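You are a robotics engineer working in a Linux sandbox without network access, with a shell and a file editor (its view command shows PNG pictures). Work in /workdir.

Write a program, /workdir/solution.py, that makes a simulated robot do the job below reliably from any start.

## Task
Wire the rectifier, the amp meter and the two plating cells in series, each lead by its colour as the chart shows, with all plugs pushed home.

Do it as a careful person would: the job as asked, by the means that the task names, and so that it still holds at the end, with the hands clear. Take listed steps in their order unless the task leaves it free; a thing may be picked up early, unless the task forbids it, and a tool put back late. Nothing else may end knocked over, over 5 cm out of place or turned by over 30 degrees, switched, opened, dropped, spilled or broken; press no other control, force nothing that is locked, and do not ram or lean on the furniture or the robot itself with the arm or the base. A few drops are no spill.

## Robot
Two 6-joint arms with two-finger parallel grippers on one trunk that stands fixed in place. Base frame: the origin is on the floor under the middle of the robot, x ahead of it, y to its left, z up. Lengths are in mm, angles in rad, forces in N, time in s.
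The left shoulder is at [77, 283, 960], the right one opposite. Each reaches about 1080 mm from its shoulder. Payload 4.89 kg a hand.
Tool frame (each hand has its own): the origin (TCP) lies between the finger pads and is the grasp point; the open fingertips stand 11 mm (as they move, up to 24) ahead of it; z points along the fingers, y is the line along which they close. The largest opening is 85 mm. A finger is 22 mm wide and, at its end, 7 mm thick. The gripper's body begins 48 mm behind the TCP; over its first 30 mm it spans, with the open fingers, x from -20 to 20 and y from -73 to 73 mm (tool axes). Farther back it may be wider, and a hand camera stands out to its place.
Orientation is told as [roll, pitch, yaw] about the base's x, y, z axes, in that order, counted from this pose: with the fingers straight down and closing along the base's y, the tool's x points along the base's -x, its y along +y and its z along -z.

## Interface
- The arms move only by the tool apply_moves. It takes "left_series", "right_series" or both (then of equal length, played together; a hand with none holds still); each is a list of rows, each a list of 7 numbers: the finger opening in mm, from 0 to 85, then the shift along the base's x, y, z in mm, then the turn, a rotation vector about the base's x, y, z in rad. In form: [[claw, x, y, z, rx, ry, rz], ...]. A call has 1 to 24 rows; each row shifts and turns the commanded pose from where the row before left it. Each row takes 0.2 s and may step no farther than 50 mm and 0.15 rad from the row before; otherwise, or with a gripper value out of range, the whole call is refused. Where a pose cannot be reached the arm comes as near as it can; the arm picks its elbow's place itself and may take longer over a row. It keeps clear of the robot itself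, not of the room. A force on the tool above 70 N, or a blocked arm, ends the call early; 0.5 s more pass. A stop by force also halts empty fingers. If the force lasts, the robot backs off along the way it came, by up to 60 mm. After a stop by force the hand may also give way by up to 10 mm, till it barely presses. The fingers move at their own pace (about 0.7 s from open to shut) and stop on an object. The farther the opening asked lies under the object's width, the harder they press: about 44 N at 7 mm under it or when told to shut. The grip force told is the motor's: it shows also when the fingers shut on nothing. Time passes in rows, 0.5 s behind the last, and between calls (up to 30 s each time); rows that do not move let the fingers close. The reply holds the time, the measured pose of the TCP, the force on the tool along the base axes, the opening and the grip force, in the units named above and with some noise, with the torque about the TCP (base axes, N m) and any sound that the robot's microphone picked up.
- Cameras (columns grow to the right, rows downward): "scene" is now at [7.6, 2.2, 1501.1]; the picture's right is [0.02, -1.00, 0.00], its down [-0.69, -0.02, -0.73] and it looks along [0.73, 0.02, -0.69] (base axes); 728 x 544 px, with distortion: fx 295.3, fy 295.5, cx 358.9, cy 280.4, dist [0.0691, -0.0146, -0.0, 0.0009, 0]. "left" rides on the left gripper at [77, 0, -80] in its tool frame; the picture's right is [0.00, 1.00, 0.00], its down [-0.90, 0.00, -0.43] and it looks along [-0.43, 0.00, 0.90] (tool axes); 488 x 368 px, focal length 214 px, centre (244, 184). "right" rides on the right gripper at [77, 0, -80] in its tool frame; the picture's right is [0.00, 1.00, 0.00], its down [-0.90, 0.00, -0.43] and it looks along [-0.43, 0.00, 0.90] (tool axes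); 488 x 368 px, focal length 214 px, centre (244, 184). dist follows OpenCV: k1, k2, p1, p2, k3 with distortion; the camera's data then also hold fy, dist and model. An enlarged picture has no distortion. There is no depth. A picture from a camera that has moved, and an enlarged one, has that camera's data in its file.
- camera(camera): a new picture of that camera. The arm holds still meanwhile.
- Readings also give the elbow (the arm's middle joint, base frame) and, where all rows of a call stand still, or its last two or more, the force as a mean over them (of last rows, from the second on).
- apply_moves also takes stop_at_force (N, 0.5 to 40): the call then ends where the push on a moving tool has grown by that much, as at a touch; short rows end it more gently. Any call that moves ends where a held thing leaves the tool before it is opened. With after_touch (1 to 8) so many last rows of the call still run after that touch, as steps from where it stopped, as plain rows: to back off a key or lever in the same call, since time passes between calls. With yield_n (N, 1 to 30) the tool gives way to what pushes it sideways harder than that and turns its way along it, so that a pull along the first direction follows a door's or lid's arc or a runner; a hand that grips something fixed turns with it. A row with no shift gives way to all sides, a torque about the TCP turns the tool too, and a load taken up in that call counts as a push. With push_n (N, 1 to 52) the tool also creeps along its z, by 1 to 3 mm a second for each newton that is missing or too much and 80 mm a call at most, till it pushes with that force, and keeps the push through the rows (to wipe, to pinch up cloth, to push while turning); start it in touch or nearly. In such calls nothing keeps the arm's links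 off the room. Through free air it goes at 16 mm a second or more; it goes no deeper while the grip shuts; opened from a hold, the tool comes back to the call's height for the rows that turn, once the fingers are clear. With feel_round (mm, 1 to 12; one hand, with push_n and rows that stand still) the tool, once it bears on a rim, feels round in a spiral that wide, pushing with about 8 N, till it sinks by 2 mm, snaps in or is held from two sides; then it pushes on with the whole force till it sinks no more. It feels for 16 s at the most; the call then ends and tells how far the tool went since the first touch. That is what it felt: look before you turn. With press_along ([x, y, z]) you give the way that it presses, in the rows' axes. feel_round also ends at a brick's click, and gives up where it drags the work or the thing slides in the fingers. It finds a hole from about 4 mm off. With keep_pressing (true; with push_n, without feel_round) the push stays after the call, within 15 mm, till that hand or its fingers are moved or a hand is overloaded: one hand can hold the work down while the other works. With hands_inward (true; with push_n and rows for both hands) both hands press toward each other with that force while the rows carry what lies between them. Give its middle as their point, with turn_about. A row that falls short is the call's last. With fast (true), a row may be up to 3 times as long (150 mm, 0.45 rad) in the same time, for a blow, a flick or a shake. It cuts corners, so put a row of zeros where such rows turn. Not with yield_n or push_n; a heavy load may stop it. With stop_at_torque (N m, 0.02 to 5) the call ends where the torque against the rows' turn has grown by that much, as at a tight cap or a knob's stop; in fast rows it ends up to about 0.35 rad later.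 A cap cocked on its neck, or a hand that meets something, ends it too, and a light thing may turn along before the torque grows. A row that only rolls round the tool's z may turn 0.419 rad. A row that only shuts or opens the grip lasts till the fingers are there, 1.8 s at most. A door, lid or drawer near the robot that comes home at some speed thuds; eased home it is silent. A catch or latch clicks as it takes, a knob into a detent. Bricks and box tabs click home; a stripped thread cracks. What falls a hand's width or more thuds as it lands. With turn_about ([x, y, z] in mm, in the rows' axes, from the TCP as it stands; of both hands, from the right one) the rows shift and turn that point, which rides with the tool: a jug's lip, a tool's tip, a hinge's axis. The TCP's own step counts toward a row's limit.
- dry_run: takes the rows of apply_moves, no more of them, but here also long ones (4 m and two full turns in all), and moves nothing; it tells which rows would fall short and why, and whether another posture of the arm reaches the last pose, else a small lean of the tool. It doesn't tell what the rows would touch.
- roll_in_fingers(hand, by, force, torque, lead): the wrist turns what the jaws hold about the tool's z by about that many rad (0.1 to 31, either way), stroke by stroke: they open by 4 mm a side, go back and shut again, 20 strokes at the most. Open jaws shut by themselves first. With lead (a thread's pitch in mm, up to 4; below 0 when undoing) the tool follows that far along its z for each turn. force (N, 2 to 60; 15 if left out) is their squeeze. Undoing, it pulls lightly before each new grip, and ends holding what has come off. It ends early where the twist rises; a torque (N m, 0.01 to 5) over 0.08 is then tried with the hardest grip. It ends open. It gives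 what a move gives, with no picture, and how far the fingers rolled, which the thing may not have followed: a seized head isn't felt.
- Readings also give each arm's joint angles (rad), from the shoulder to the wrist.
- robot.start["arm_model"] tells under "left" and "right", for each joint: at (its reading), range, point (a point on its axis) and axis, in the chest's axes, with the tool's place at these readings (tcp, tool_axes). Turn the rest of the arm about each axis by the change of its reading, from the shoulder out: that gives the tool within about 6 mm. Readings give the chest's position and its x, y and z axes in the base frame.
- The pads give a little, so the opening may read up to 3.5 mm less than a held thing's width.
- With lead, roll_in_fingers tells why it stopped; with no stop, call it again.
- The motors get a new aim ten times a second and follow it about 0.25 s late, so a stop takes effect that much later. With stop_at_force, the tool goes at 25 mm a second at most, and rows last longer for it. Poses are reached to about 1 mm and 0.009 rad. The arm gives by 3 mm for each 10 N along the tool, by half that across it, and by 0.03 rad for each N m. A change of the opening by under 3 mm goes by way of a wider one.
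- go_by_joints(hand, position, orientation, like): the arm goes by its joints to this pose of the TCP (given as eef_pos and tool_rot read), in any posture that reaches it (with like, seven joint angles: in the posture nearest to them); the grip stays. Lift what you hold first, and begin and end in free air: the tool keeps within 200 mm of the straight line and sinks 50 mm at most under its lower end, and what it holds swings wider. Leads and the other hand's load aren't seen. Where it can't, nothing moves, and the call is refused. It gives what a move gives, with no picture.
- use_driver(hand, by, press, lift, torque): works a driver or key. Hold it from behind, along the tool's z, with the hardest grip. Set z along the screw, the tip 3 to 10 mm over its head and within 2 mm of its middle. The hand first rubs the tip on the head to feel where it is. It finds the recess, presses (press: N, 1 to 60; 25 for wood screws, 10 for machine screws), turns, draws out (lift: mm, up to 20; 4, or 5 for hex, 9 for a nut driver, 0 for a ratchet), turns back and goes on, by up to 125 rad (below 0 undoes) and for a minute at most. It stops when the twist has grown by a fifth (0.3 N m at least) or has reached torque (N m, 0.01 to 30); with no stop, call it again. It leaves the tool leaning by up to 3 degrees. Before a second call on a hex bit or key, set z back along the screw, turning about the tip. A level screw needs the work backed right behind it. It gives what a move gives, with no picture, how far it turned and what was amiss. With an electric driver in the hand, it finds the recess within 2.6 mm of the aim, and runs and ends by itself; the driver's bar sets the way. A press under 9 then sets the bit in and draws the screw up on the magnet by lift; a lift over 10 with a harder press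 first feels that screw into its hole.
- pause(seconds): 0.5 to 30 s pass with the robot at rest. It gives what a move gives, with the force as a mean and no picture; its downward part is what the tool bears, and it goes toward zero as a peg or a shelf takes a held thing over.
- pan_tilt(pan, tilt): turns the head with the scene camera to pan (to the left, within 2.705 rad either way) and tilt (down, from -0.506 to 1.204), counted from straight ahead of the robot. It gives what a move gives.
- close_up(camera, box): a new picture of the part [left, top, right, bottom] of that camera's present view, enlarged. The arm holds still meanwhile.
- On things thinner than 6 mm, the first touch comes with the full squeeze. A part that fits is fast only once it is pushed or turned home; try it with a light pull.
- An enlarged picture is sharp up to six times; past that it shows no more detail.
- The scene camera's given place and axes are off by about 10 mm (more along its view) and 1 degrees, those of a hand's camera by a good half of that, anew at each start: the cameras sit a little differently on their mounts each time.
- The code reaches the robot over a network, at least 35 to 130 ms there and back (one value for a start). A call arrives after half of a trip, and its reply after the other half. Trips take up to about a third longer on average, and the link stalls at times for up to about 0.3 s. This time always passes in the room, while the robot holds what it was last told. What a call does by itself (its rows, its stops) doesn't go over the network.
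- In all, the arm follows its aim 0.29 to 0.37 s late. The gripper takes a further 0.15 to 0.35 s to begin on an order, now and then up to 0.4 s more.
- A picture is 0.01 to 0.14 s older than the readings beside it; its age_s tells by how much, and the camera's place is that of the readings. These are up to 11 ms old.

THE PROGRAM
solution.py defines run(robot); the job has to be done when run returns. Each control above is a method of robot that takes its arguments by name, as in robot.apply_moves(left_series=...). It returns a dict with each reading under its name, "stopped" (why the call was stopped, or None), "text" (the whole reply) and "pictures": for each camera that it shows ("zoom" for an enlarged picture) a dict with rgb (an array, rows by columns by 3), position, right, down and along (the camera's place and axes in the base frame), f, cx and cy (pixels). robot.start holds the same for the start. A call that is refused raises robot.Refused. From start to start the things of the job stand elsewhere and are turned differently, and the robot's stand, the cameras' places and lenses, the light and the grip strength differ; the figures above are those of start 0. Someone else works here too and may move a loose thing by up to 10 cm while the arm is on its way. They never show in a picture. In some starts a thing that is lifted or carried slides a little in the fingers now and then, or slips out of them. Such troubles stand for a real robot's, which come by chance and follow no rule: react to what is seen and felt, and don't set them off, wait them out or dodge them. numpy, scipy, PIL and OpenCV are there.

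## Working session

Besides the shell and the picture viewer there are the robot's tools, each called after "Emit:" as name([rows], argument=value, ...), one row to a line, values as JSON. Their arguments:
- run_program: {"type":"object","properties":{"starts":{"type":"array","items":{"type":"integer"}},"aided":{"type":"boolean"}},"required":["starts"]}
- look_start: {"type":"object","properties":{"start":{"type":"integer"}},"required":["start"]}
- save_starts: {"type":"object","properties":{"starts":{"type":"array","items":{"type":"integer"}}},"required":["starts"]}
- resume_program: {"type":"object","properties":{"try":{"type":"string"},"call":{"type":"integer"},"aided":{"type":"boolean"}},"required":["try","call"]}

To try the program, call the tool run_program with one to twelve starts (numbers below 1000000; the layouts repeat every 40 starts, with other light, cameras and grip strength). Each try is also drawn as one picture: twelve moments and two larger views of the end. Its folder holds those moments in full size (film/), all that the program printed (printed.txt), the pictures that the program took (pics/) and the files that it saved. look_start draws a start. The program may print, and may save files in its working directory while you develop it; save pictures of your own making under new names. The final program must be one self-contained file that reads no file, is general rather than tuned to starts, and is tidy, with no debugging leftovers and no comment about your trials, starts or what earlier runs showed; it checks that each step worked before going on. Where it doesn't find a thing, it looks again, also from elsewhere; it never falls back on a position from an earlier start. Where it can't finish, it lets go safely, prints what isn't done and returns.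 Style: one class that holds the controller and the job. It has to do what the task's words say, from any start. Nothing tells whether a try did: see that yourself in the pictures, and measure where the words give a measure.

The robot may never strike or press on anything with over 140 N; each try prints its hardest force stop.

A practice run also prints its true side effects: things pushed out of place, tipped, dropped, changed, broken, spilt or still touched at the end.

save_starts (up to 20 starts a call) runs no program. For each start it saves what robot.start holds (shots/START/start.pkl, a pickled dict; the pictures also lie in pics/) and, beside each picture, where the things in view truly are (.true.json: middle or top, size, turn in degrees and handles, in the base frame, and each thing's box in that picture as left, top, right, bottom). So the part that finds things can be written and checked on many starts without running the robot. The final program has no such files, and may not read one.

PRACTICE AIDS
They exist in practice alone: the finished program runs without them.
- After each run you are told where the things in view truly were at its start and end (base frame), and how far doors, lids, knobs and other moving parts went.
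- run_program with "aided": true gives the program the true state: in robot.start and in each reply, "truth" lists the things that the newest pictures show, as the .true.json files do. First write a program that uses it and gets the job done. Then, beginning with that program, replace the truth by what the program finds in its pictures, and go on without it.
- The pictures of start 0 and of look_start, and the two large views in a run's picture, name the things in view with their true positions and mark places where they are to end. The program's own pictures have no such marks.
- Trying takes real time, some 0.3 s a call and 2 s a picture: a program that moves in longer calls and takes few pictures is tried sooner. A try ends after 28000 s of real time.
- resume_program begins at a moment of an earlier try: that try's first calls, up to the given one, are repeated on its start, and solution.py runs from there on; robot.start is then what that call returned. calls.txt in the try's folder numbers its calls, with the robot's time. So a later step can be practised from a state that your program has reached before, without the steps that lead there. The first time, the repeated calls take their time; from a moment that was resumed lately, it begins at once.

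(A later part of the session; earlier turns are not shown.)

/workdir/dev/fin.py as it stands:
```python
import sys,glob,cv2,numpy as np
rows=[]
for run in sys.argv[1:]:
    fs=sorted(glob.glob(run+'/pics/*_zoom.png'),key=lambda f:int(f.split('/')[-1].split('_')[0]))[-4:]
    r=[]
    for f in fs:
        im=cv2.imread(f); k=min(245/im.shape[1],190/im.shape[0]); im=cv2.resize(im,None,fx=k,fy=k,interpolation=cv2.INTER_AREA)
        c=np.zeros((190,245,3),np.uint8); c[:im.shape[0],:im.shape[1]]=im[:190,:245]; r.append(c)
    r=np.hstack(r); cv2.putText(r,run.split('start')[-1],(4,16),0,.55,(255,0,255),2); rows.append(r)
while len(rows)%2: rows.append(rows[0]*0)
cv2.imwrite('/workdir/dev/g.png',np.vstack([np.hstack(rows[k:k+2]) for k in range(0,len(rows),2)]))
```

```bash
cd /workdir && sed -n 900,1478p solution.py
```

```text
        middles = np.array([face["middle"][:2] for face in self.faces.values()])
        return middles.min(0) - (front, sides), middles.max(0) + (back, sides)

    def seated_plug(self, socket):
        face = self.faces[socket[0]]
        return {"centre": socket_place(face, socket[1]) - (PLUG_SEAT + self.gaps[socket]) * ahead(face["yaw"]),
                "axes": plug_axes(face["yaw"])}

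    def blocks(self, camera):
        """What stands on the bench: the boxes and the plugs in their sockets."""
        return ([box_block(name, face, self.bench[camera]) for name, face in self.faces.items()],
                [block for socket in self.gaps for block in plug_blocks(self.seated_plug(socket))])

    def course(self, socket):
        return hanging_course(self.faces[socket[0]], socket[1], self.place_of(self.other_end(socket)))

    def hanging(self, but):
        """Points under the leads that hang from their sockets, but for one colour."""
        return [point for socket in self.gaps if self.colours[socket] != but for point in self.course(socket)]

    def see_plugs(self, camera, view, colour, low, high):
        boxes, seated = self.blocks(camera)
        shades = [block_outline(view, (middle, axes, half + (9, 12, 0))) for middle, axes, half in boxes]
        fingers = finger_blocks(*self.pose(camera), self.opening[camera]) if camera in PARK else []
        covers = [block_outline(view, block) for block in boxes + seated + fingers]
        return find_plugs(view, colour, low, high, self.bench[camera], covers, shades)

    def unplugged(self, colour):
        return [socket for socket in CHART[colour] if socket not in self.gaps]

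    def find_boxes(self):
        """Find the four boxes from the head, and share them out between the hands."""
        for pan, tilt in ((0.0, 0.72), (0.25, 0.62), (-0.25, 0.62), (0.0, 0.55)):
            self.turn_head(pan, tilt)
            middle = 850 * ahead(pan)[:2]
            for reach in ((230, 520), (330, 750)):
                low, high = middle - reach, middle + reach
                self.faces.update(self.see_faces("scene", self.overview(low, high), low, high, 5))
                if len(self.faces) == len(BOXES):
                    row = sorted(self.faces, key=lambda name: -self.faces[name]["middle"][1])
                    self.hands = dict(zip(row, ("left", "left", "right", "right")))
                    return
        raise RuntimeError("not found: " + ", ".join(name for name in BOXES if name not in self.faces))

    def calibrate_hand(self, hand):
        """Measure how the hand's camera sits, and the bench's height, on its boxes' sockets."""
        names = [name for name in self.hands if self.hands[name] == hand]
        for _ in range(3):
            sightings = []
            for back, height, yaw, tilt in ((130, 200, 0, 0.55), (115, 180, 0.6, 0.65), (55, 190, 0, 0.2),
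                                            (115, 180, -0.6, 0.65), (130, 170, 0, 0.9)):
                middle = np.mean([self.faces[name]["middle"] for name in names], 0)
                self.travel(hand, middle - back * ahead(yaw) + (height - SOCKET_HEIGHT) * UP,
                            tool_axes(yaw, tilt))
                view = self.look(hand)
                seen = self.see_faces(hand, view, middle[:2] - (170, 300), middle[:2] + (170, 300), 8)
                seen = {name: seen[name] for name in names if name in seen}
                sightings += [(view["picture"], name, face["pixels"]) for name, face in seen.items()]
                self.faces.update(seen)
            if len(sightings) < 6:
                continue
            _, faces, misfit = fit_mount(sightings, self.faces)
            good = [sighting for sighting, off in zip(sightings, misfit) if off < 1.0]
            if len(good) >= max(6, 0.85 * len(sightings)) and len({id(seen[0]) for seen in good}) >= 4:
                self.mounts[hand], faces, _ = fit_mount(good, faces)
                self.faces.update(faces)
                self.bench[hand] = next(iter(faces.values()))["middle"][2] - SOCKET_HEIGHT
                return
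        raise RuntimeError("the %s hand's camera could not be calibrated" % hand)

    def calibrate_head(self):
        """Measure how the head's camera sits, on the sockets that the hands have measured."""
        self.bench["scene"] = (self.bench["left"] + self.bench["right"]) / 2
        view = self.overview(*self.work_area(330, 60, 220))
        seen = self.see_faces("scene", view, *self.work_area(130, 130, 170), 5)
        if len(seen) >= 2:
            self.mounts["scene"] = fit_head_mount(view, seen, self.faces)

    def survey(self):
        """From the head: where the boxes stand now, and which plugs still lie on the bench."""
        for hand in PARK:
            self.park(hand)
        self.lying = []
        for front, sides, least in ((330, 220, 0.73), (400, 330, 0.78)):
            low, high = self.work_area(front, 60, sides)
            view = self.overview(low, high)
            for name, face in self.see_faces("scene", view, *self.work_area(130, 130, 170), 4).items():
                if face["quality"] > 0.8 and np.linalg.norm(face["middle"] - self.faces[name]["middle"]) > 8:
                    self.faces[name] = face
            for colour in filter(self.unplugged, CHART):
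                self.note_plugs(self.see_plugs("scene", view, colour, low, high), least)
            if len(self.lying) + len(self.gaps) == len(self.colours):
                return

    def note_plugs(self, plugs, least):
        """Add these to the lying plugs, as far as they are clear, new, and their lead still lacks one."""
        for plug in plugs:
            known = [lying["centre"] for lying in self.lying if lying["colour"] == plug["colour"]]
            doubts = sum(distance_to([spot], plug["centre"]) < 20 for spot in self.refuted)
            if (plug["score"] > least + 0.08 * doubts and distance_to(known, plug["centre"]) > 15
                    and len(known) < len(self.unplugged(plug["colour"]))):
                self.lying.append(plug)

    def search(self):
        """Look for a missing plug with the hands: in its socket, then all over the bench before the boxes."""
        for name in {name for name, _ in self.open_sockets()}:
            self.inspect(self.take_turn(name), name)
        names = sorted(self.faces, key=lambda name: all((name, side) in self.gaps for side in (LEFT, RIGHT)))
        for back, yaw, least in ((110, 0, 0.65), (100, 0.7, 0.55), (100, -0.7, 0.55), (240, 0, 0.55)):
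            for name in names:
                if self.lying or len(self.gaps) == len(self.colours):
                    return
                hand = self.take_turn(name)
                place = self.over_bench(hand, self.faces[name]["middle"] - back * ahead(0), CLEAR_HEIGHT)
                self.travel(hand, place, tool_axes(yaw, 0))
                view = self.look(hand)
                for colour in filter(self.unplugged, CHART):
                    self.note_plugs(self.see_plugs(hand, view, colour, place - 170, place + 170), least)

    def see_box(self, hand, name):
        """Measure a box's face from in front of it; if something hides it, from higher up and from either side."""
        for back, left, height in ((58, 0, 130), (58, 0, 130), (70, 0, 150), (110, 0, 185),
                                   (70, 45, 140), (70, -45, 140)):
            face = self.faces[name]
            place = (face["middle"] - back * ahead(face["yaw"]) + left * beside(face["yaw"])
                     + (height - SOCKET_HEIGHT) * UP)
            if self.holding(hand):
                self.carry(hand, np.append(self.pose(hand)[0][:2], place[2]))
                self.carry(hand, place, tool_axes(face["yaw"], GRASP_TILT))
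            else:
                self.travel(hand, place + 45 * UP, tool_axes(face["yaw"], GRASP_TILT))
            seen = self.see_faces(hand, self.look(hand), face["middle"][:2] - 170, face["middle"][:2] + 170)
            if name in seen:
                self.faces[name] = seen[name]
                if np.linalg.norm(seen[name]["middle"] - face["middle"]) < 25:
                    return seen[name]
        raise RuntimeError("the %s's sockets were not seen" % name)

    def inspect(self, hand, name):
        """See which of a box's sockets hold their plugs, and how far these stand out.
        A plug that should be there but is not seen home is looked at from either side too."""
        face = self.see_box(hand, name)
        middle, yaw = face["middle"], face["yaw"]
        sockets = [(name, side) for side in (LEFT, RIGHT)]
        expected = [socket for socket in sockets if socket in self.gaps or socket in self.pressed]
        gaps = dict.fromkeys(sockets, np.inf)
        for back, left in ((20, 0), (20, 60), (20, -60), (70, 0)):
            place = middle - back * ahead(yaw) + left * beside(yaw)
            self.travel(hand, self.over_bench(hand, place, CLEAR_HEIGHT), tool_axes(yaw, 0.1))
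            view = self.look(hand, [middle + x * ahead(yaw) + y * beside(yaw) for x in (-65, 20) for y in (-55, 55)])
            seen = fit_face(view, socket_place(face, LEFT), socket_place(face, RIGHT))
            seen = seen if seen["quality"] > 0.6 else face
            for socket in sockets:
                gap = seated_gap(view, self.colours[socket], socket_place(seen, socket[1]), seen["yaw"])
                gaps[socket] = min(gaps[socket], gap)
            if all(gaps[socket] <= SEATED_GAP for socket in expected):
                break
        for socket, gap in gaps.items():
            self.gaps.pop(socket, None)
            if gap < np.inf:
                self.gaps[socket] = gap
            if gap > SEATED_GAP:
                self.pressed.discard(socket)

    def see_held(self, hand, name, colour):
        """The held plug's middle and axes in the tool's frame, seen against the bench and the box's middle."""
        face = self.faces[name]
        along, across = ahead(face["yaw"]), beside(face["yaw"])
        self.carry(hand, face["middle"] - 90 * along + 41 * UP)
        place, axes = self.pose(hand)
        view = self.look(hand, [place + axes @ GRASP_REACH + x * along + y * across + x / 3 * UP
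                                for x in (-30, 40) for y in (-20, 20)])
        centre, plug, fits = fit_held(view, colour, (place, axes), self.gap(hand))
        if fits.mean() < 0.6:
            raise RuntimeError("the plug was not seen in the fingers")
        return (centre - place) @ axes, axes.T @ plug

    # ------------------------------------------------------------ handling a plug

    def grasp_for(self, camera, plug, tried):
        boxes, seated = self.blocks(camera)
        others = [block for other in self.lying if np.linalg.norm(other["centre"] - plug["centre"]) > 10
                  for block in plug_blocks(other)]
        return plan_grasp(plug, boxes + seated, others, tried)

    def find_again(self, hand, view, plug, reach):
        """The plug as a hand's view shows it, near where it was last seen; None if it is not there."""
        seen = self.see_plugs(hand, view, plug["colour"], plug["centre"] - reach, plug["centre"] + reach)
        in_place = settle_plug(view, plug["colour"], plug["centre"], self.bench[hand])
        if in_place["score"] > 0.8:     # the search passes over a plug that a box or a finger nearly hides
            seen.append(in_place)
        return max((other for other in seen if other["score"] > 0.53), default=None,
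                   key=lambda other: other["score"] - np.linalg.norm(other["centre"] - plug["centre"]) / 150)

    def hover(self, hand, socket, plug):
        """Bring the open hand over a plug and measure it, and its neighbours, from there."""
        self.rise(hand)
        self.opening[hand] = GRASP_OPENING
        for _ in range(4):
            grasp = self.grasp_for(hand, plug, self.tried[socket])
            if grasp["room"] < -6:
                self.refuted.append(plug["centre"])
                self.draw_out(hand, socket)
                raise RuntimeError("there was no room for the hand at the plug")
            self.travel(hand, grasp["place"] + 70 * UP, grasp["axes"])
            view = self.look(hand)
            last, plug = plug, self.find_again(hand, view, plug, 70)
            if plug is None:
                self.refuted.append(last["centre"])
                raise RuntimeError("the plug is not where it was seen")
            if alike(plug, last, 12):
                break
        for other in self.lying:
            if np.linalg.norm(other["centre"] - plug["centre"]) < 55:
                seen = settle_plug(view, other["colour"], other["centre"], self.bench[hand])
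                other.update(seen if seen["score"] > 0.7 else {})
        return plug

    def reach_in(self, hand, socket, plug, grasp):
        """Bring the open fingers down to just over a grasp.  Near a hanging lead they come shut and
        from the side, so that it does not get between them.  Gives the way back out."""
        hanging, aside = self.hanging(self.colours[socket]), np.zeros(3)
        self.among_leads.add(hand)
        if overhang(hanging, grasp["place"], plug) < -8:
            self.opening[hand] = grasp["opening"]
            heights = [25 * UP]
        else:
            aside = way_out(grasp, plug, hanging, sum(self.blocks(hand), []), self.place_of(socket) - grasp["place"])
            self.grip(hand, 0)
            heights = [aside + 65 * UP, aside + 14 * UP, 14 * UP]
        if not all(self.move(hand, grasp["place"] + height, grasp["axes"], CARRY_GUARD) for height in heights):
            raise RuntimeError("the fingers met something over the plug")
        if self.opening[hand] == 0:
            self.grip(hand, grasp["opening"])
        return aside

    def land(self, hand, grasp):
        """Lower the open fingers round the plug."""
        landing = grasp["place"] - grasp["slide"]
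        self.opening[hand] = grasp["opening"]
        self.move(hand, landing + 14 * UP, grasp["axes"], 8)
        self.move(hand, landing, guard=6)
        if self.state["stopped"] or self.load(hand)[0, 2] > 2.5:
            if self.pose(hand)[0][2] > landing[2] + 6:
                raise RuntimeError("a finger came down on something beside the plug")
            self.play(hand, [self.row(hand, (0.8 + 0.4 * max(self.load(hand)[0, 2], 0)) * UP), self.row(hand)])
        if grasp["slide"].any() and not self.move(hand, self.pose(hand)[0] + grasp["slide"], guard=4):
            raise RuntimeError("the fingers did not get round the plug")

    def close_lightly(self, hand):
        """Close the fingers step by step till they hold something.  False if they feel a lead beside the
        plug: squeezed hard together with it, the plug would shoot out and give the hand a blow."""
        for step in GRIP_STEPS:
            if step < self.opening[hand] - 3:
                self.grip(hand, step)
                force = self.state[hand + "_gripper_force"]
                if force > 1.2 and CROWDED_GAP[0] < self.gap(hand) < CROWDED_GAP[1]:
< truncated lines 258-281 >
...pen: if its lead hangs from the next box,
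        put the shut fingers into the loop and draw that away from the boxes."""
        other = self.other_end(socket)
        if other not in self.gaps or not self.is_short(socket):
            return
        yaw = self.faces[socket[0]]["yaw"]
        inside = 0.6 * self.place_of(socket) + 0.4 * self.place_of(other) - 62 * ahead(yaw)
        self.travel(hand, self.over_bench(hand, inside, 120), tool_axes(yaw, 0.1))
        self.grip(hand, 0)
        self.among_leads.add(hand)
        if self.move(hand, self.over_bench(hand, inside, 33), guard=SNAG_GUARD):
            for _ in range(10):
                if (self.move(hand, self.over_bench(hand, inside - 125 * ahead(yaw), 33), guard=CARRY_GUARD - 1)
                        or np.linalg.norm(self.load(hand)[0]) > SNAG_GUARD):
                    break
            self.move(hand, self.pose(hand)[0] + 70 * ahead(yaw), guard=SNAG_GUARD)
        self.withdraw(hand)

    def pick(self, hand, socket, plug):
        """Take a plug from the bench; False if the grasp only serves to lay it elsewhere."""
        self.lying = [other for other in self.lying if other is not plug]
        last = self.hover(hand, socket, plug)
        grasp = self.grasp_for(hand, last, self.tried[socket])
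        self.tried[socket][grasp["way"]] += 1
        aside = self.reach_in(hand, socket, last, grasp)
        plug = self.find_again(hand, self.look(hand), last, 40)
        if plug is None or not alike(plug, last, 18):
            raise RuntimeError("the plug has moved")
        if alike(plug, last, 8) and plug["score"] < last["score"] - 0.1:
            plug = last
        grasp = self.grasp_for(hand, plug, Counter({grasp["way"]: -9}))
        self.land(hand, grasp)
        crowded = self.pinch(hand)
        if not grasp["width"] < self.gap(hand) < PLUG_DIAGONAL + 0.6:
            self.refuted.append(plug["centre"])
            raise RuntimeError("the fingers did not close on the plug alone")
        place, axes = self.pose(hand)
        if aside.any():
            self.carry(hand, place + aside + 3 * UP)
        self.carry(hand, place + aside + 14 * UP)
        self.squeeze(hand, grasp["width"])      # off the bench, so that nothing can wedge against it
        self.lay_at = place + aside, axes
        self.carry(hand, place + aside + 40 * UP)
        self.clear_corner(hand, socket)
        self.lay_at = self.better_place(socket, plug, place, axes, self.lying + [plug] * crowded)
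        self.tried[socket].clear()
        return grasp["fit"] and not crowded

    def clear_corner(self, hand, socket):
        """Draw a plug that was picked up beside a box straight back, till it can pass before the face."""
        here, along = self.pose(hand)[0], ahead(self.faces[socket[0]]["yaw"])
        before = (self.place_of(socket) - here) @ along
        if before < 30:
            self.carry(hand, here + (before - 60) * along)

    def better_place(self, socket, plug, place, axes, shunned):
        """The tool's pose that lays a plug, gripped at `place` and `axes`, before its socket, clear of the
        hanging leads and of where the `shunned` plugs lie."""
        yaw = self.faces[socket[0]]["yaw"]
        things = self.hanging(plug["colour"]) + [other["centre"] for other in shunned]
        spot = min((self.place_of(socket) - back * ahead(yaw) + left * beside(yaw)
                    for back in (110, 90, 135, 160) for left in (0, -15, 15, -30, 30)),
                   key=lambda spot: nearness(things, spot))
        heading = tool_angles(axes)[0]
        turn = turned(UP * np.clip(wrap(yaw - plug_angles(plug["axes"])[0]),
                                   -WIDEST_YAW - heading, WIDEST_YAW - heading))
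        return np.append(spot[:2], plug["centre"][2]) + turn @ (place - plug["centre"]), turn @ axes

    def lay_down(self, hand, place, axes):
        """Set the held plug on the bench and let go of it."""
        here = self.pose(hand)[0]
        height = max(here[2], place[2] + 60)
        self.move(hand, np.append(here[:2], height), guard=CARRY_GUARD)
        self.move(hand, np.append(place[:2], height), axes, CARRY_GUARD)
        self.move(hand, np.append(self.pose(hand)[0][:2], place[2] + 1), guard=4)

    def let_go(self, hand):
        if self.holding(hand) and self.lay_at:
            self.lay_down(hand, *self.lay_at)
        self.lay_at = None
        if self.opening[hand] in GRIP_STEPS:
            self.grip(hand, self.gap(hand) + 10)
        self.rise(hand)

    def push_home(self, hand, socket, aim, tip):
        """Push the held plug in at `aim`, giving way to what bends it, until it is home.
        `tip` is the pin's end in the tool's frame.  False if the pin met the face."""
        self.call("pause", seconds=0.5)
        rest, start = self.load(hand), self.pose(hand)[0]
        along = axis = ahead(self.faces[socket[0]]["yaw"])
        since_snap, push, shift, turn = 0, 0.0, np.zeros(3), np.zeros(3)
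        for _ in range(60):
            step = (2.5 if push < 3 else 1.5) * along
            self.play(hand, [self.row(hand, step + shift, turn), self.row(hand), self.row(hand)])
            since_snap += since_snap > 0 or "snap" in self.state["text"]
            place, axes = self.pose(hand)
            force, torque = self.load(hand) - rest
            along = turned(turn) @ along
            off, pin = place + axes @ tip - aim, axes @ tip - 8 * along
            push, depth = -force @ along, off @ axis
            sideways, bending = force + push * along, torque - np.cross(pin, force)
            missed = push > 6 and depth < 6
            if (missed or since_snap > 2 or push > (HOME_PUSH if since_snap else HARDEST_PUSH)
                    or not self.holding(hand, 8) or np.linalg.norm(place - start) > 65):
                break
            bending -= along * (bending @ along)
            turn = np.clip(beyond_play(bending, 40) / 8000, -0.03, 0.03) * (depth > 5)
            shift = np.clip(beyond_play(sideways, 1.0) / 8, -1, 1) - np.cross(turn, pin)
            if depth < -2 and push < 2:
                shift = np.clip(depth * axis - off, -1.5, 1.5)
        if since_snap:
            self.pressed.add(socket)
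        self.ease_off(hand, rest)
        return not missed

    def ease_off(self, hand, rest):
        """Take the strain out of the arm, so that nothing jumps when the fingers open."""
        for _ in range(6):
            force = self.load(hand)[0] - rest[0]
            if np.linalg.norm(force) < 2.5:
                return
            self.play(hand, [self.row(hand, np.clip(force / 6, -4, 4)), self.row(hand), self.row(hand)])

    def insert(self, hand, socket):
        """Put the held plug into its socket."""
        name, side = socket
        for left, up in ((0, 0), (0, 2), (0, -2), (2, 0), (-2, 0)):
            face = self.see_box(hand, name)
            centre, plug = self.see_held(hand, name, self.colours[socket])
            yaw, pitch, _ = plug_angles(tool_axes(0, GRASP_TILT) @ plug)
            if not -0.35 < pitch < 0.25 or centre[0] > 7:
                raise RuntimeError("the plug sits askew in the fingers")
            axes = tool_axes(face["yaw"] - yaw, GRASP_TILT - pitch)
            tip = centre + PLUG_TIP * plug[:, 0]
            aim = socket_place(face, side) + left * beside(face["yaw"]) + up * UP
            before = aim - 7 * ahead(face["yaw"]) - axes @ tip
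            self.carry(hand, before - 8 * ahead(face["yaw"]), axes)
            self.carry(hand, before, axes)
            if self.push_home(hand, socket, aim, tip):
                self.lay_at = None
                return
            self.carry(hand, before - 12 * ahead(face["yaw"]), axes)
        raise RuntimeError("the pin did not find the socket")

    def press_in(self, hand, socket):
        """Grip a plug that stands out of its socket and push it home."""
        plug, face = self.seated_plug(socket), self.faces[socket[0]]
        axes = tool_axes(face["yaw"], GRASP_TILT)
        place = plug["centre"] - 5 * ahead(face["yaw"]) - 3 * UP - axes @ GRASP_REACH
        self.rise(hand)
        self.opening[hand] = GRASP_OPENING
        self.travel(hand, place + 25 * UP, axes)
        self.among_leads.add(hand)
        if not self.move(hand, place, guard=5):
            raise RuntimeError("the fingers did not get round the plug")
        self.pinch(hand)
        self.squeeze(hand, 8)
        tip = (plug["centre"] + PLUG_TIP * ahead(face["yaw"]) - self.pose(hand)[0]) @ axes
        if self.push_home(hand, socket, socket_place(face, socket[1]), tip):
            self.pressed.add(socket)

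    # ------------------------------------------------------------ the whole job

    def open_sockets(self):
        return [socket for socket in self.colours if not (socket in self.gaps and socket in self.pressed)]

    def place_of(self, socket):
        return socket_place(self.faces[socket[0]], socket[1])

    def other_end(self, socket):
        return next(end for end in CHART[self.colours[socket]] if end != socket)

    def is_short(self, socket):
        """Whether this socket's lead only has to reach the next box."""
        return np.linalg.norm(self.place_of(self.other_end(socket)) - self.place_of(socket)) < 250

    def pairs(self, colour):
        """Which of a lead's lying plugs goes to which of its empty sockets."""
        sockets = sorted(self.unplugged(colour), key=lambda socket: self.place_of(socket)[1])
        plugs = sorted((plug for plug in self.lying if plug["colour"] == colour),
                       key=lambda plug: plug["centre"][1])
        if len(plugs) == len(sockets):
            return list(zip(sockets, plugs))
        return [(min(sockets, key=lambda socket: abs(self.place_of(socket)[1] - plug["centre"][1])), plug)
                for plug in plugs]

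    def awkwardness(self, socket, plug):
        """How ill it suits to take this plug next.  A begun short lead is finished first, and no lead should
        come to hang over a plug that has yet to be picked up.  A free end needs room to swing out, so the
        work goes from the middle of the row outward."""
        colour, place, other = plug["colour"], self.place_of(socket), self.other_end(socket)
        cost = (self.grasp_for("scene", plug, self.tried[socket])["cost"] + 12 * self.failures[socket]
                + np.linalg.norm(place - plug["centre"]) / 50)
        others = [lying["centre"] for lying in self.lying if lying["colour"] != colour]
        middle = np.mean([face["middle"][1] for face in self.faces.values()])
        if not self.is_short(socket):
            return cost + 12 + 20 * sum(nearness(self.course(socket), centre) for centre in others)
        if other in self.gaps:
            return cost - 40
        course = np.vstack([self.course(socket), self.course(other)])
        cost += 20 * sum(nearness(course, centre) for centre in others)
        cost += abs((place[1] + self.place_of(other)[1]) / 2 - middle) / 20
        for free in self.lying:
            if free["colour"] == colour and free is not plug:
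                toward = np.sign(self.place_of(other)[1] - place[1])
                aside = toward * (free["centre"][1] - place[1])
                swung = np.array([free["centre"][0] + 15, place[1] + toward * np.clip(65 + aside / 2, 70, 160), 0])
                cost += (20 * (aside < 30) + 6 * (place[0] - swung[0] < 60) + 5 * nearness(others, swung)
                         + sum(7 * nearness(self.hanging(colour), swung + (0, toward * far, 0)) for far in (0, 40)))
        return cost

    def next_plug(self):
        """The socket to serve next and the lying plug for it."""
        return min((pair for colour in CHART for pair in self.pairs(colour)),
                   key=lambda pair: self.awkwardness(*pair))

    def take_turn(self, name):
        """The hand that serves this box, with the other one out of its way."""
        hand = self.hands[name]
        self.park("left" if hand == "right" else "right")
        return hand

    def serve(self, socket, plug):
        """Get a plug home in this socket: the given one, or the one that stands out of it."""
        hand = self.take_turn(socket[0])
        try:
            if plug is None:
                self.press_in(hand, socket)
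            elif self.pick(hand, socket, plug):
                self.insert(hand, socket)
        except RuntimeError as trouble:
            print("%s lead at the %s: %s" % (self.colours[socket], socket[0], trouble))
        self.let_go(hand)
        self.inspect(hand, socket[0])
        self.failures[socket] += socket in self.open_sockets()

    def go_on(self):
        """Do the next piece of work."""
        standing_out = [socket for socket in self.open_sockets() if socket in self.gaps]
        if standing_out:
            self.serve(min(standing_out, key=self.failures.__getitem__), None)
            return
        self.survey()
        if not self.lying:
            self.search()
        if self.lying:
            self.serve(*self.next_plug())
        elif len(self.gaps) < len(self.colours):
            self.misses += 1
            self.refuted.clear()
            for socket in self.open_sockets():
                self.draw_out(self.take_turn(socket[0]), socket)

    def wire(self):
        """Do the job; True once all plugs have been felt and seen to be home."""
        for hand in PARK:
            self.park(hand)
        self.find_boxes()
        for hand in PARK:
            self.calibrate_hand(hand)
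            self.park(hand)
        self.calibrate_head()
        for _ in range(30):
            try:
                if self.open_sockets():
                    self.go_on()
                if not self.open_sockets():
                    for name in self.hands:
                        self.inspect(self.take_turn(name), name)
                    if not self.open_sockets():
                        return True
            except RuntimeError as trouble:
                print(trouble)
            if self.misses > 2:
                raise RuntimeError("a plug is nowhere to be seen")
        return False

    def run(self):
        done = False
        try:
            done = self.wire()
        except Exception as trouble:    # whatever ends the job, the hands still have to let go
            print("Stopped:", trouble)
        for hand in PARK:
            try:
                self.let_go(hand)
                self.park(hand)
            except (RuntimeError, self.robot.Refused) as trouble:
                print("Not done: the %s hand is not clear (%s)." % (hand, trouble))
        for name, side in self.open_sockets():
            print("Not done: the %s plug is not home in the %s." % (self.colours[name, side], name))
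        if done:
            print("All plugs are home.")
        elif not self.open_sockets():
            print("Not done: the plugs could not all be checked at the end.")


def run(robot):
    Wiring(robot).run()
```

Emit:
run_program(starts=[4022,4024,4025,4026,4027,4028,4030,4031,4034,4035])

```text
start 4022: the program ran to its end; ended at 822 s after 487 calls; force stops 0; side effects: none; picture: runs/054_start4022/film.png
truly, at the start (base frame, mm): red lead middle [641.0, 197.0, 743.0]; red plug middle [726.0, 252.0, 746.0], turned -86.0 degrees; red plug middle [733.0, 157.0, 746.0], turned -86.0 degrees; yellow lead middle [618.0, 42.0, 743.0]; yellow plug middle [688.0, 115.0, 746.0], turned -72.0 degrees; yellow plug middle [718.0, 24.0, 746.0], turned -72.0 degrees; blue lead middle [652.0, -116.0, 743.0]; blue plug middle [752.0, -127.0, 746.0], turned -124.0 degrees; blue plug middle [699.0, -206.0, 746.0], turned -124.0 degrees; black lead middle [576.0, 21.0, 742.0]; black plug middle [755.0, 303.0, 746.0], turned -96.0 degrees; black plug middle [688.0, -294.0, 746.0], turned -96.0 degrees; rectifier middle [862.0, 255.0, 799.0], turned -85.0 degrees
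truly, at the end (base frame, mm): red lead middle [717.0, 165.0, 774.0]; red plug middle [802.0, 218.0, 785.0], turned -85.0 degrees; red plug middle [808.0, 119.0, 785.0], turned -90.0 degrees; yellow lead middle [726.0, 6.0, 772.0]; yellow plug middle [806.0, 56.0, 785.0], turned -91.0 degrees; yellow plug middle [821.0, -40.0, 785.0], turned -94.0 degrees; blue lead middle [732.0, -153.0, 774.0]; blue plug middle [817.0, -104.0, 785.0], turned -94.0 degrees; blue plug middle [823.0, -205.0, 785.0], turned -90.0 degrees; black lead middle [637.0, 11.0, 752.0]; black plug middle [797.0, 282.0, 785.0], turned -85.0 degrees; black plug middle [823.0, -269.0, 785.0], turned -91.0 degrees; rectifier middle [862.0, 255.0, 799.0], turned -85.0 degrees
All plugs are home.

start 4024: the program ran to its end; ended at 831 s after 478 calls; force stops 0; side effects: none; picture: runs/054_start4024/film.png
truly, at the start (base frame, mm): red lead middle [628.0, 109.0, 743.0]; red plug middle [717.0, 157.0, 746.0], turned -90.0 degrees; red plug middle [717.0, 62.0, 746.0], turned -90.0 degrees; yellow lead middle [579.0, -56.0, 743.0]; yellow plug middle [642.0, 24.0, 746.0], turned -67.0 degrees; yellow plug middle [680.0, -64.0, 746.0], turned -67.0 degrees; blue lead middle [568.0, -238.0, 743.0]; blue plug middle [646.0, -175.0, 746.0], turned -79.0 degrees; blue plug middle [664.0, -268.0, 746.0], turned -79.0 degrees; black lead middle [497.0, -59.0, 707.0]; black plug middle [585.0, 250.0, 748.0], turned -79.0 degrees; black plug middle [694.0, -335.0, 746.0], turned -94.0 degrees; nickel cell middle [828.0, -282.0, 801.0], turned -94.0 degrees; copper cell middle [828.0, -107.0, 801.0], turned -93.0 degrees; amp meter middle [835.0, 45.0, 794.0], turned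 -90.0 degrees; rectifier middle [821.0, 204.0, 799.0], turned -88.0 degrees
truly, at the end (base frame, mm): red lead middle [679.0, 119.0, 773.0]; red plug middle [760.0, 171.0, 785.0], turned -88.0 degrees; red plug middle [773.0, 77.0, 785.0], turned -90.0 degrees; yellow lead middle [684.0, -27.0, 773.0]; yellow plug middle [773.0, 13.0, 785.0], turned -90.0 degrees; yellow plug middle [772.0, -71.0, 785.0], turned -93.0 degrees; blue lead middle [682.0, -188.0, 773.0]; blue plug middle [768.0, -135.0, 785.0], turned -94.0 degrees; blue plug middle [771.0, -247.0, 785.0], turned -94.0 degrees; black lead middle [589.0, -45.0, 752.0]; black plug middle [759.0, 235.0, 785.0], turned -89.0 degrees; black plug middle [767.0, -310.0, 785.0], turned -94.0 degrees; nickel cell middle [831.0, -282.0, 801.0], turned -94.0 degrees; rectifier middle [822.0, 204.0, 799.0], turned -88.0 degrees; carbon pad middle [790.0, 645.0, 744.0], turned -90.0 degrees
All plugs are home.

start 4025: the program ran to its end; ended at 820 s after 477 calls; force stops 0; side effects: none; picture: runs/054_start4025/film.png
truly, at the start (base frame, mm): red lead middle [716.0, 127.0, 743.0]; red plug middle [798.0, 187.0, 746.0], turned -82.0 degrees; red plug middle [811.0, 93.0, 746.0], turned -82.0 degrees; yellow lead middle [658.0, -39.0, 743.0]; yellow plug middle [731.0, 32.0, 746.0], turned -74.0 degrees; yellow plug middle [757.0, -61.0, 746.0], turned -74.0 degrees; blue lead middle [656.0, -196.0, 744.0]; blue plug middle [723.0, -128.0, 746.0], turned -75.0 degrees; blue plug middle [761.0, -213.0, 746.0], turned -74.0 degrees; black lead middle [613.0, 21.0, 735.0]; black plug middle [698.0, 340.0, 746.0], turned -79.0 degrees; black plug middle [816.0, -247.0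, 746.0], turned -79.0 degrees; nickel cell middle [919.0, -285.0, 801.0], turned -96.0 degrees; copper cell middle [923.0, -120.0, 801.0], turned -96.0 degrees
truly, at the end (base frame, mm): red lead middle [777.0, 116.0, 774.0]; red plug middle [863.0, 177.0, 785.0], turned -87.0 degrees; red plug middle [865.0, 66.0, 785.0], turned -84.0 degrees; yellow lead middle [781.0, -39.0, 772.0]; yellow plug middle [871.0, 2.0, 785.0], turned -85.0 degrees; yellow plug middle [869.0, -81.0, 785.0], turned -96.0 degrees; blue lead middle [778.0, -190.0, 766.0]; blue plug middle [862.0, -144.0, 785.0], turned -97.0 degrees; blue plug middle [866.0, -244.0, 785.0], turned -98.0 degrees; black lead middle [694.0, 13.0, 753.0]; black plug middle [861.0, 241.0, 785.0], turned -87.0 degrees; black plug middle [857.0, -307.0, 785.0], turned -98.0 degrees
All plugs are home.

start 4026: the program ran to its end; ended at 875 s after 520 calls; force stops 0; side effects: none; picture: runs/054_start4026/film.png
truly, at the start (base frame, mm): red lead middle [707.0, 25.0, 743.0]; red plug middle [798.0, 63.0, 746.0], turned -92.0 degrees; red plug middle [795.0, -32.0, 746.0], turned -92.0 degrees; yellow lead middle [629.0, -87.0, 743.0]; yellow plug middle [714.0, -31.0, 746.0], turned -85.0 degrees; yellow plug middle [723.0, -126.0, 746.0], turned -85.0 degrees; blue lead middle [646.0, -361.0, 743.0]; blue plug middle [699.0, -281.0, 746.0], turned -56.0 degrees; blue plug middle [751.0, -360.0, 746.0], turned -56.0 degrees; black lead middle [596.0, -100.0, 703.0]; black plug middle [790.0, 177.0, 746.0], turned -81.0 degrees; black plug middle [684.0, -411.0, 748.0], turned -101.0 degrees; nickel cell middle [917.0, -361.0, 801.0], turned -90.0 degrees
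truly, at the end (base frame, mm): red lead middle [773.0, 43.0, 774.0]; red plug middle [873.0, 83.0, 785.0], turned -90.0 degrees; red plug middle [847.0, -24.0, 785.0], turned -90.0 degrees; yellow lead middle [767.0, -140.0, 773.0]; yellow plug middle [846.0, -87.0, 785.0], turned -90.0 degrees; yellow plug middle [864.0, -179.0, 785.0], turned -85.0 degrees; blue lead middle [776.0, -276.0, 773.0]; blue plug middle [868.0, -242.0, 785.0], turned -87.0 degrees; blue plug middle [859.0, -329.0, 785.0], turned -90.0 degrees; black lead middle [692.0, -109.0, 753.0]; black plug middle [873.0, 147.0, 785.0], turned -90.0 degrees; black plug middle [859.0, -392.0, 785.0], turned -91.0 degrees
All plugs are home.

start 4027: the program ran to its end; ended at 827 s after 482 calls; force stops 0; side effects: none; picture: runs/054_start4027/film.png
truly, at the start (base frame, mm): red lead middle [700.0, 238.0, 743.0]; red plug middle [801.0, 246.0, 746.0], turned -114.0 degrees; red plug middle [763.0, 159.0, 746.0], turned -114.0 degrees; yellow lead middle [666.0, 76.0, 743.0]; yellow plug middle [765.0, 98.0, 746.0], turned -105.0 degrees; yellow plug middle [740.0, 6.0, 746.0], turned -105.0 degrees; blue lead middle [672.0, -86.0, 743.0]; blue plug middle [761.0, -38.0, 746.0], turned -89.0 degrees; blue plug middle [762.0, -133.0, 746.0], turned -89.0 degrees; black lead middle [619.0, 89.0, 742.0]; black plug middle [739.0, 401.0, 746.0], turned -85.0 degrees; black plug middle [790.0, -197.0, 746.0], turned -85.0 degrees
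truly, at the end (base frame, mm): red lead middle [771.0, 230.0, 774.0]; red plug middle [863.0, 280.0, 785.0], turned -94.0 degrees; red plug middle [854.0, 167.0, 785.0], turned -93.0 degrees; yellow lead middle [773.0, 52.0, 772.0]; yellow plug middle [851.0, 103.0, 785.0], turned -93.0 degrees; yellow plug middle [870.0, 7.0, 785.0], turned -88.0 degrees; blue lead middle [784.0, -103.0, 773.0]; blue plug middle [872.0, -56.0, 785.0], turned -89.0 degrees; blue plug middle [873.0, -148.0, 785.0], turned -90.0 degrees; black lead middle [704.0, 76.0, 752.0]; black plug middle [868.0, 344.0, 785.0], turned -95.0 degrees; black plug middle [873.0, -212.0, 785.0], turned -90.0 degrees
All plugs are home.

start 4028: the program ran to its end; ended at 853 s after 501 calls; force stops 0; side effects: none; picture: runs/054_start4028/film.png
truly, at the start (base frame, mm): red lead middle [556.0, 44.0, 743.0]; red plug middle [653.0, 72.0, 746.0], turned -102.0 degrees; red plug middle [634.0, -21.0, 746.0], turned -102.0 degrees; yellow lead middle [538.0, -161.0, 743.0]; yellow plug middle [631.0, -121.0, 746.0], turned -95.0 degrees; yellow plug middle [623.0, -216.0, 746.0], turned -95.0 degrees; blue lead middle [564.0, -361.0, 743.0]; blue plug middle [620.0, -277.0, 746.0], turned -61.0 degrees; blue plug middle [666.0, -360.0, 746.0], turned -61.0 degrees; black lead middle [495.0, -147.0, 742.0]; black plug middle [612.0, 165.0, 746.0], turned -85.0 degrees; black plug middle [669.0, -432.0, 746.0], turned -85.0 degrees; rectifier middle [767.0, 126.0, 799.0], turned -84.0 degrees; nickel cell middle [782.0, -371.0, 801.0], turned -93.0 degrees; copper cell middle [785.0, -213.0, 801.0], turned -90.0 degrees
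truly, at the end (base frame, mm): red lead middle [629.0, 21.0, 774.0]; red plug middle [710.0, 87.0, 785.0], turned -84.0 degrees; red plug middle [723.0, -31.0, 785.0], turned -90.0 degrees; yellow lead middle [635.0, -138.0, 773.0]; yellow plug middle [723.0, -95.0, 785.0], turned -90.0 degrees; yellow plug middle [723.0, -181.0, 785.0], turned -90.0 degrees; blue lead middle [635.0, -292.0, 774.0]; blue plug middle [723.0, -245.0, 785.0], turned -90.0 degrees; blue plug middle [723.0, -340.0, 785.0], turned -90.0 degrees; black lead middle [544.0, -138.0, 752.0]; black plug middle [702.0, 151.0, 785.0], turned -84.0 degrees; black plug middle [723.0, -404.0, 785.0], turned -91.0 degrees; nickel cell middle [785.0, -372.0, 801.0], turned -90.0 degrees; carbon pad middle [740.0, 545.0, 744.0], turned -90.0 degrees; felt pad middle [740.0, 620.0, 744.0], turned -90.0 degrees; copper cell middle [785.0, -213.0, 801.0], turned -90.0 degrees
All plugs are home.

start 4030: the program ran to its end; ended at 906 s after 515 calls; force stops 0; side effects: none; picture: runs/054_start4030/film.png
truly, at the start (base frame, mm): red lead middle [576.0, 135.0, 743.0]; red plug middle [664.0, 187.0, 746.0], turned -88.0 degrees; red plug middle [668.0, 92.0, 746.0], turned -88.0 degrees; yellow lead middle [531.0, -105.0, 743.0]; yellow plug middle [581.0, -17.0, 746.0], turned -58.0 degrees; yellow plug middle [632.0, -98.0, 746.0], turned -58.0 degrees; blue lead middle [580.0, -290.0, 743.0]; blue plug middle [663.0, -242.0, 746.0], turned -83.0 degrees; blue plug middle [675.0, -336.0, 746.0], turned -83.0 degrees; black lead middle [486.0, -17.0, 684.0]; black plug middle [657.0, 251.0, 746.0], turned -86.0 degrees; black plug middle [564.0, -332.0, 748.0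], turned -116.0 degrees; copper cell middle [822.0, -179.0, 801.0], turned -90.0 degrees; nickel cell middle [835.0, -330.0, 801.0], turned -90.0 degrees; amp meter middle [821.0, -16.0, 794.0], turned -89.0 degrees; rectifier middle [811.0, 157.0, 799.0], turned -93.0 degrees
truly, at the end (base frame, mm): red lead middle [674.0, 68.0, 774.0]; red plug middle [747.0, 129.0, 785.0], turned -93.0 degrees; red plug middle [773.0, 15.0, 785.0], turned -89.0 degrees; yellow lead middle [685.0, -97.0, 773.0]; yellow plug middle [773.0, -49.0, 785.0], turned -90.0 degrees; yellow plug middle [773.0, -145.0, 785.0], turned -90.0 degrees; blue lead middle [685.0, -243.0, 774.0]; blue plug middle [772.0, -209.0, 785.0], turned -91.0 degrees; blue plug middle [773.0, -298.0, 785.0], turned -90.0 degrees; black lead middle [595.0, -75.0, 753.0]; black plug middle [751.0, 193.0, 785.0], turned -93.0 degrees; black plug middle [773.0, -362.0, 785.0], turned -89.0 degrees; nickel cell middle [835.0, -330.0, 801.0], turned -90.0 degrees; carbon pad middle [790.0, 595.0, 744.0], turned -90.0 degrees
All plugs are home.

start 4031: the program ran to its end; ended at 824 s after 485 calls; force stops 0; side effects: none; picture: runs/054_start4031/film.png
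truly, at the start (base frame, mm): red lead middle [682.0, 209.0, 743.0]; red plug middle [779.0, 239.0, 746.0], turned -101.0 degrees; red plug middle [761.0, 146.0, 746.0], turned -101.0 degrees; yellow lead middle [709.0, 29.0, 743.0]; yellow plug middle [811.0, 25.0, 746.0], turned -121.0 degrees; yellow plug middle [762.0, -58.0, 746.0], turned -121.0 degrees; blue lead middle [684.0, -226.0, 743.0]; blue plug middle [724.0, -134.0, 746.0], turned -51.0 degrees; blue plug middle [784.0, -207.0, 746.0], turned -51.0 degrees; black lead middle [628.0, 21.0, 741.0]; black plug middle [829.0, 288.0, 746.0], turned -101.0 degrees; black plug middle [713.0, -301.0, 746.0], turned -101.0 degrees; nickel cell middle [935.0, -230.0, 801.0], turned -90.0 degrees
truly, at the end (base frame, mm): red lead middle [785.0, 179.0, 773.0]; red plug middle [873.0, 233.0, 785.0], turned -90.0 degrees; red plug middle [873.0, 127.0, 785.0], turned -90.0 degrees; yellow lead middle [782.0, 28.0, 773.0]; yellow plug middle [873.0, 63.0, 785.0], turned -90.0 degrees; yellow plug middle [868.0, -24.0, 785.0], turned -103.0 degrees; blue lead middle [779.0, -142.0, 770.0]; blue plug middle [854.0, -86.0, 785.0], turned -104.0 degrees; blue plug middle [873.0, -198.0, 785.0], turned -90.0 degrees; black lead middle [703.0, 20.0, 753.0]; black plug middle [873.0, 297.0, 785.0], turned -90.0 degrees; black plug middle [873.0, -262.0, 785.0], turned -90.0 degrees
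All plugs are home.

start 4034: the program ran to its end; ended at 830 s after 466 calls; force stops 0; side effects: none; picture: runs/054_start4034/film.png
truly, at the start (base frame, mm): red lead middle [607.0, 70.0, 743.0]; red plug middle [694.0, 122.0, 746.0], turned -87.0 degrees; red plug middle [698.0, 27.0, 746.0], turned -87.0 degrees; yellow lead middle [616.0, -182.0, 743.0]; yellow plug middle [677.0, -100.0, 746.0], turned -65.0 degrees; yellow plug middle [717.0, -188.0, 746.0], turned -65.0 degrees; blue lead middle [564.0, -285.0, 743.0]; blue plug middle [661.0, -255.0, 746.0], turned -100.0 degrees; blue plug middle [644.0, -348.0, 746.0], turned -100.0 degrees; black lead middle [537.0, -110.0, 682.0]; black plug middle [676.0, 175.0, 748.0], turned -75.0 degrees; black plug middle [656.0, -404.0, 748.0], turned -108.0 degrees; copper cell middle [856.0, -223.0, 801.0], turned -93.0 degrees; nickel cell middle [854.0, -380.0, 801.0], turned -91.0 degrees
truly, at the end (base frame, mm): red lead middle [726.0, 33.0, 773.0]; red plug middle [810.0, 88.0, 785.0], turned -93.0 degrees; red plug middle [816.0, -23.0, 785.0], turned -92.0 degrees; yellow lead middle [720.0, -130.0, 773.0]; yellow plug middle [814.0, -87.0, 785.0], turned -92.0 degrees; yellow plug middle [803.0, -185.0, 785.0], turned -95.0 degrees; blue lead middle [709.0, -295.0, 773.0]; blue plug middle [798.0, -249.0, 785.0], turned -95.0 degrees; blue plug middle [797.0, -349.0, 785.0], turned -90.0 degrees; black lead middle [639.0, -112.0, 753.0]; black plug middle [813.0, 152.0, 785.0], turned -93.0 degrees; black plug middle [796.0, -412.0, 785.0], turned -91.0 degrees; nickel cell middle [859.0, -381.0, 801.0], turned -90.0 degrees; carbon pad middle [840.0, 545.0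, 744.0], turned -90.0 degrees
All plugs are home.

start 4035: the program ran to its end; ended at 904 s after 492 calls; force stops 0; side effects: none; picture: runs/054_start4035/film.png
truly, at the start (base frame, mm): red lead middle [683.0, 141.0, 743.0]; red plug middle [779.0, 174.0, 746.0], turned -99.0 degrees; red plug middle [764.0, 80.0, 746.0], turned -99.0 degrees; yellow lead middle [654.0, -97.0, 743.0]; yellow plug middle [722.0, -22.0, 746.0], turned -71.0 degrees; yellow plug middle [754.0, -112.0, 746.0], turned -71.0 degrees; blue lead middle [637.0, -224.0, 743.0]; blue plug middle [712.0, -157.0, 746.0], turned -76.0 degrees; blue plug middle [736.0, -249.0, 746.0], turned -76.0 degrees; black lead middle [600.0, -92.0, 703.0]; black plug middle [741.0, 208.0, 746.0], turned -75.0 degrees; black plug middle [741.0, -387.0, 747.0], turned -103.0 degrees; nickel cell middle [905.0, -334.0, 801.0], turned -91.0 degrees; copper cell middle [922.0, -169.0, 801.0], turned -91.0 degrees
truly, at the end (base frame, mm): red lead middle [771.0, 74.0, 772.0]; red plug middle [842.0, 136.0, 785.0], turned -93.0 degrees; red plug middle [873.0, 27.0, 785.0], turned -90.0 degrees; yellow lead middle [784.0, -87.0, 773.0]; yellow plug middle [873.0, -37.0, 785.0], turned -90.0 degrees; yellow plug middle [872.0, -136.0, 785.0], turned -90.0 degrees; blue lead middle [774.0, -244.0, 773.0]; blue plug middle [873.0, -200.0, 785.0], turned -90.0 degrees; blue plug middle [850.0, -301.0, 785.0], turned -90.0 degrees; black lead middle [680.0, -73.0, 752.0]; black plug middle [845.0, 200.0, 785.0], turned -93.0 degrees; black plug middle [850.0, -365.0, 785.0], turned -91.0 degrees
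All plugs are home.
```

```bash
cd /workdir && python dev/fin.py runs/054_start* && for d in runs/05[1-4]_start*; do n=$(grep -vc "All plugs are home" $d/printed.txt); if [ "$n" != 0 ]; then echo "== $d"; cat $d/printed.txt; fi; done; cat dev/sh.py; ls runs/053_start4004/pics | wc -l
```

```text
== runs/051_start3069
blue lead at the copper cell: the plug slipped out of the fingers
yellow lead at the copper cell: the plug slipped out of the fingers
All plugs are home.
== runs/052_start4019
black lead at the nickel cell: another lead lies between the fingers
All plugs are home.
== runs/052_start4020
black lead at the nickel cell: the plug slipped out of the fingers
All plugs are home.
== runs/053_start4004
blue lead at the nickel cell: the plug was not seen in the fingers
blue lead at the copper cell: the plug was not seen in the fingers
blue lead at the nickel cell: the plug was not seen in the fingers
All plugs are home.
== runs/053_start4008
yellow lead at the amp meter: the fingers did not close on the plug alone
All plugs are home.
import sys,glob,cv2,numpy as np
from lib import sheet
run=sys.argv[1]; a,b=map(int,sys.argv[2].split(':')); pat=sys.argv[3] if len(sys.argv)>3 else ''
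fs=sorted(glob.glob(run+'/pics/*.png'),key=lambda f:int(f.split('/')[-1].split('_')[0]))
fs=[f for f in fs if a<=int(f.split('/')[-1].split('_')[0])<=b and any(p in f.split('/')[-1] for p in pat.split(','))][:16]
sheet([(cv2.imread(f)[...,::-1],f.split('/')[-1]) for f in fs],4,1)
202
```

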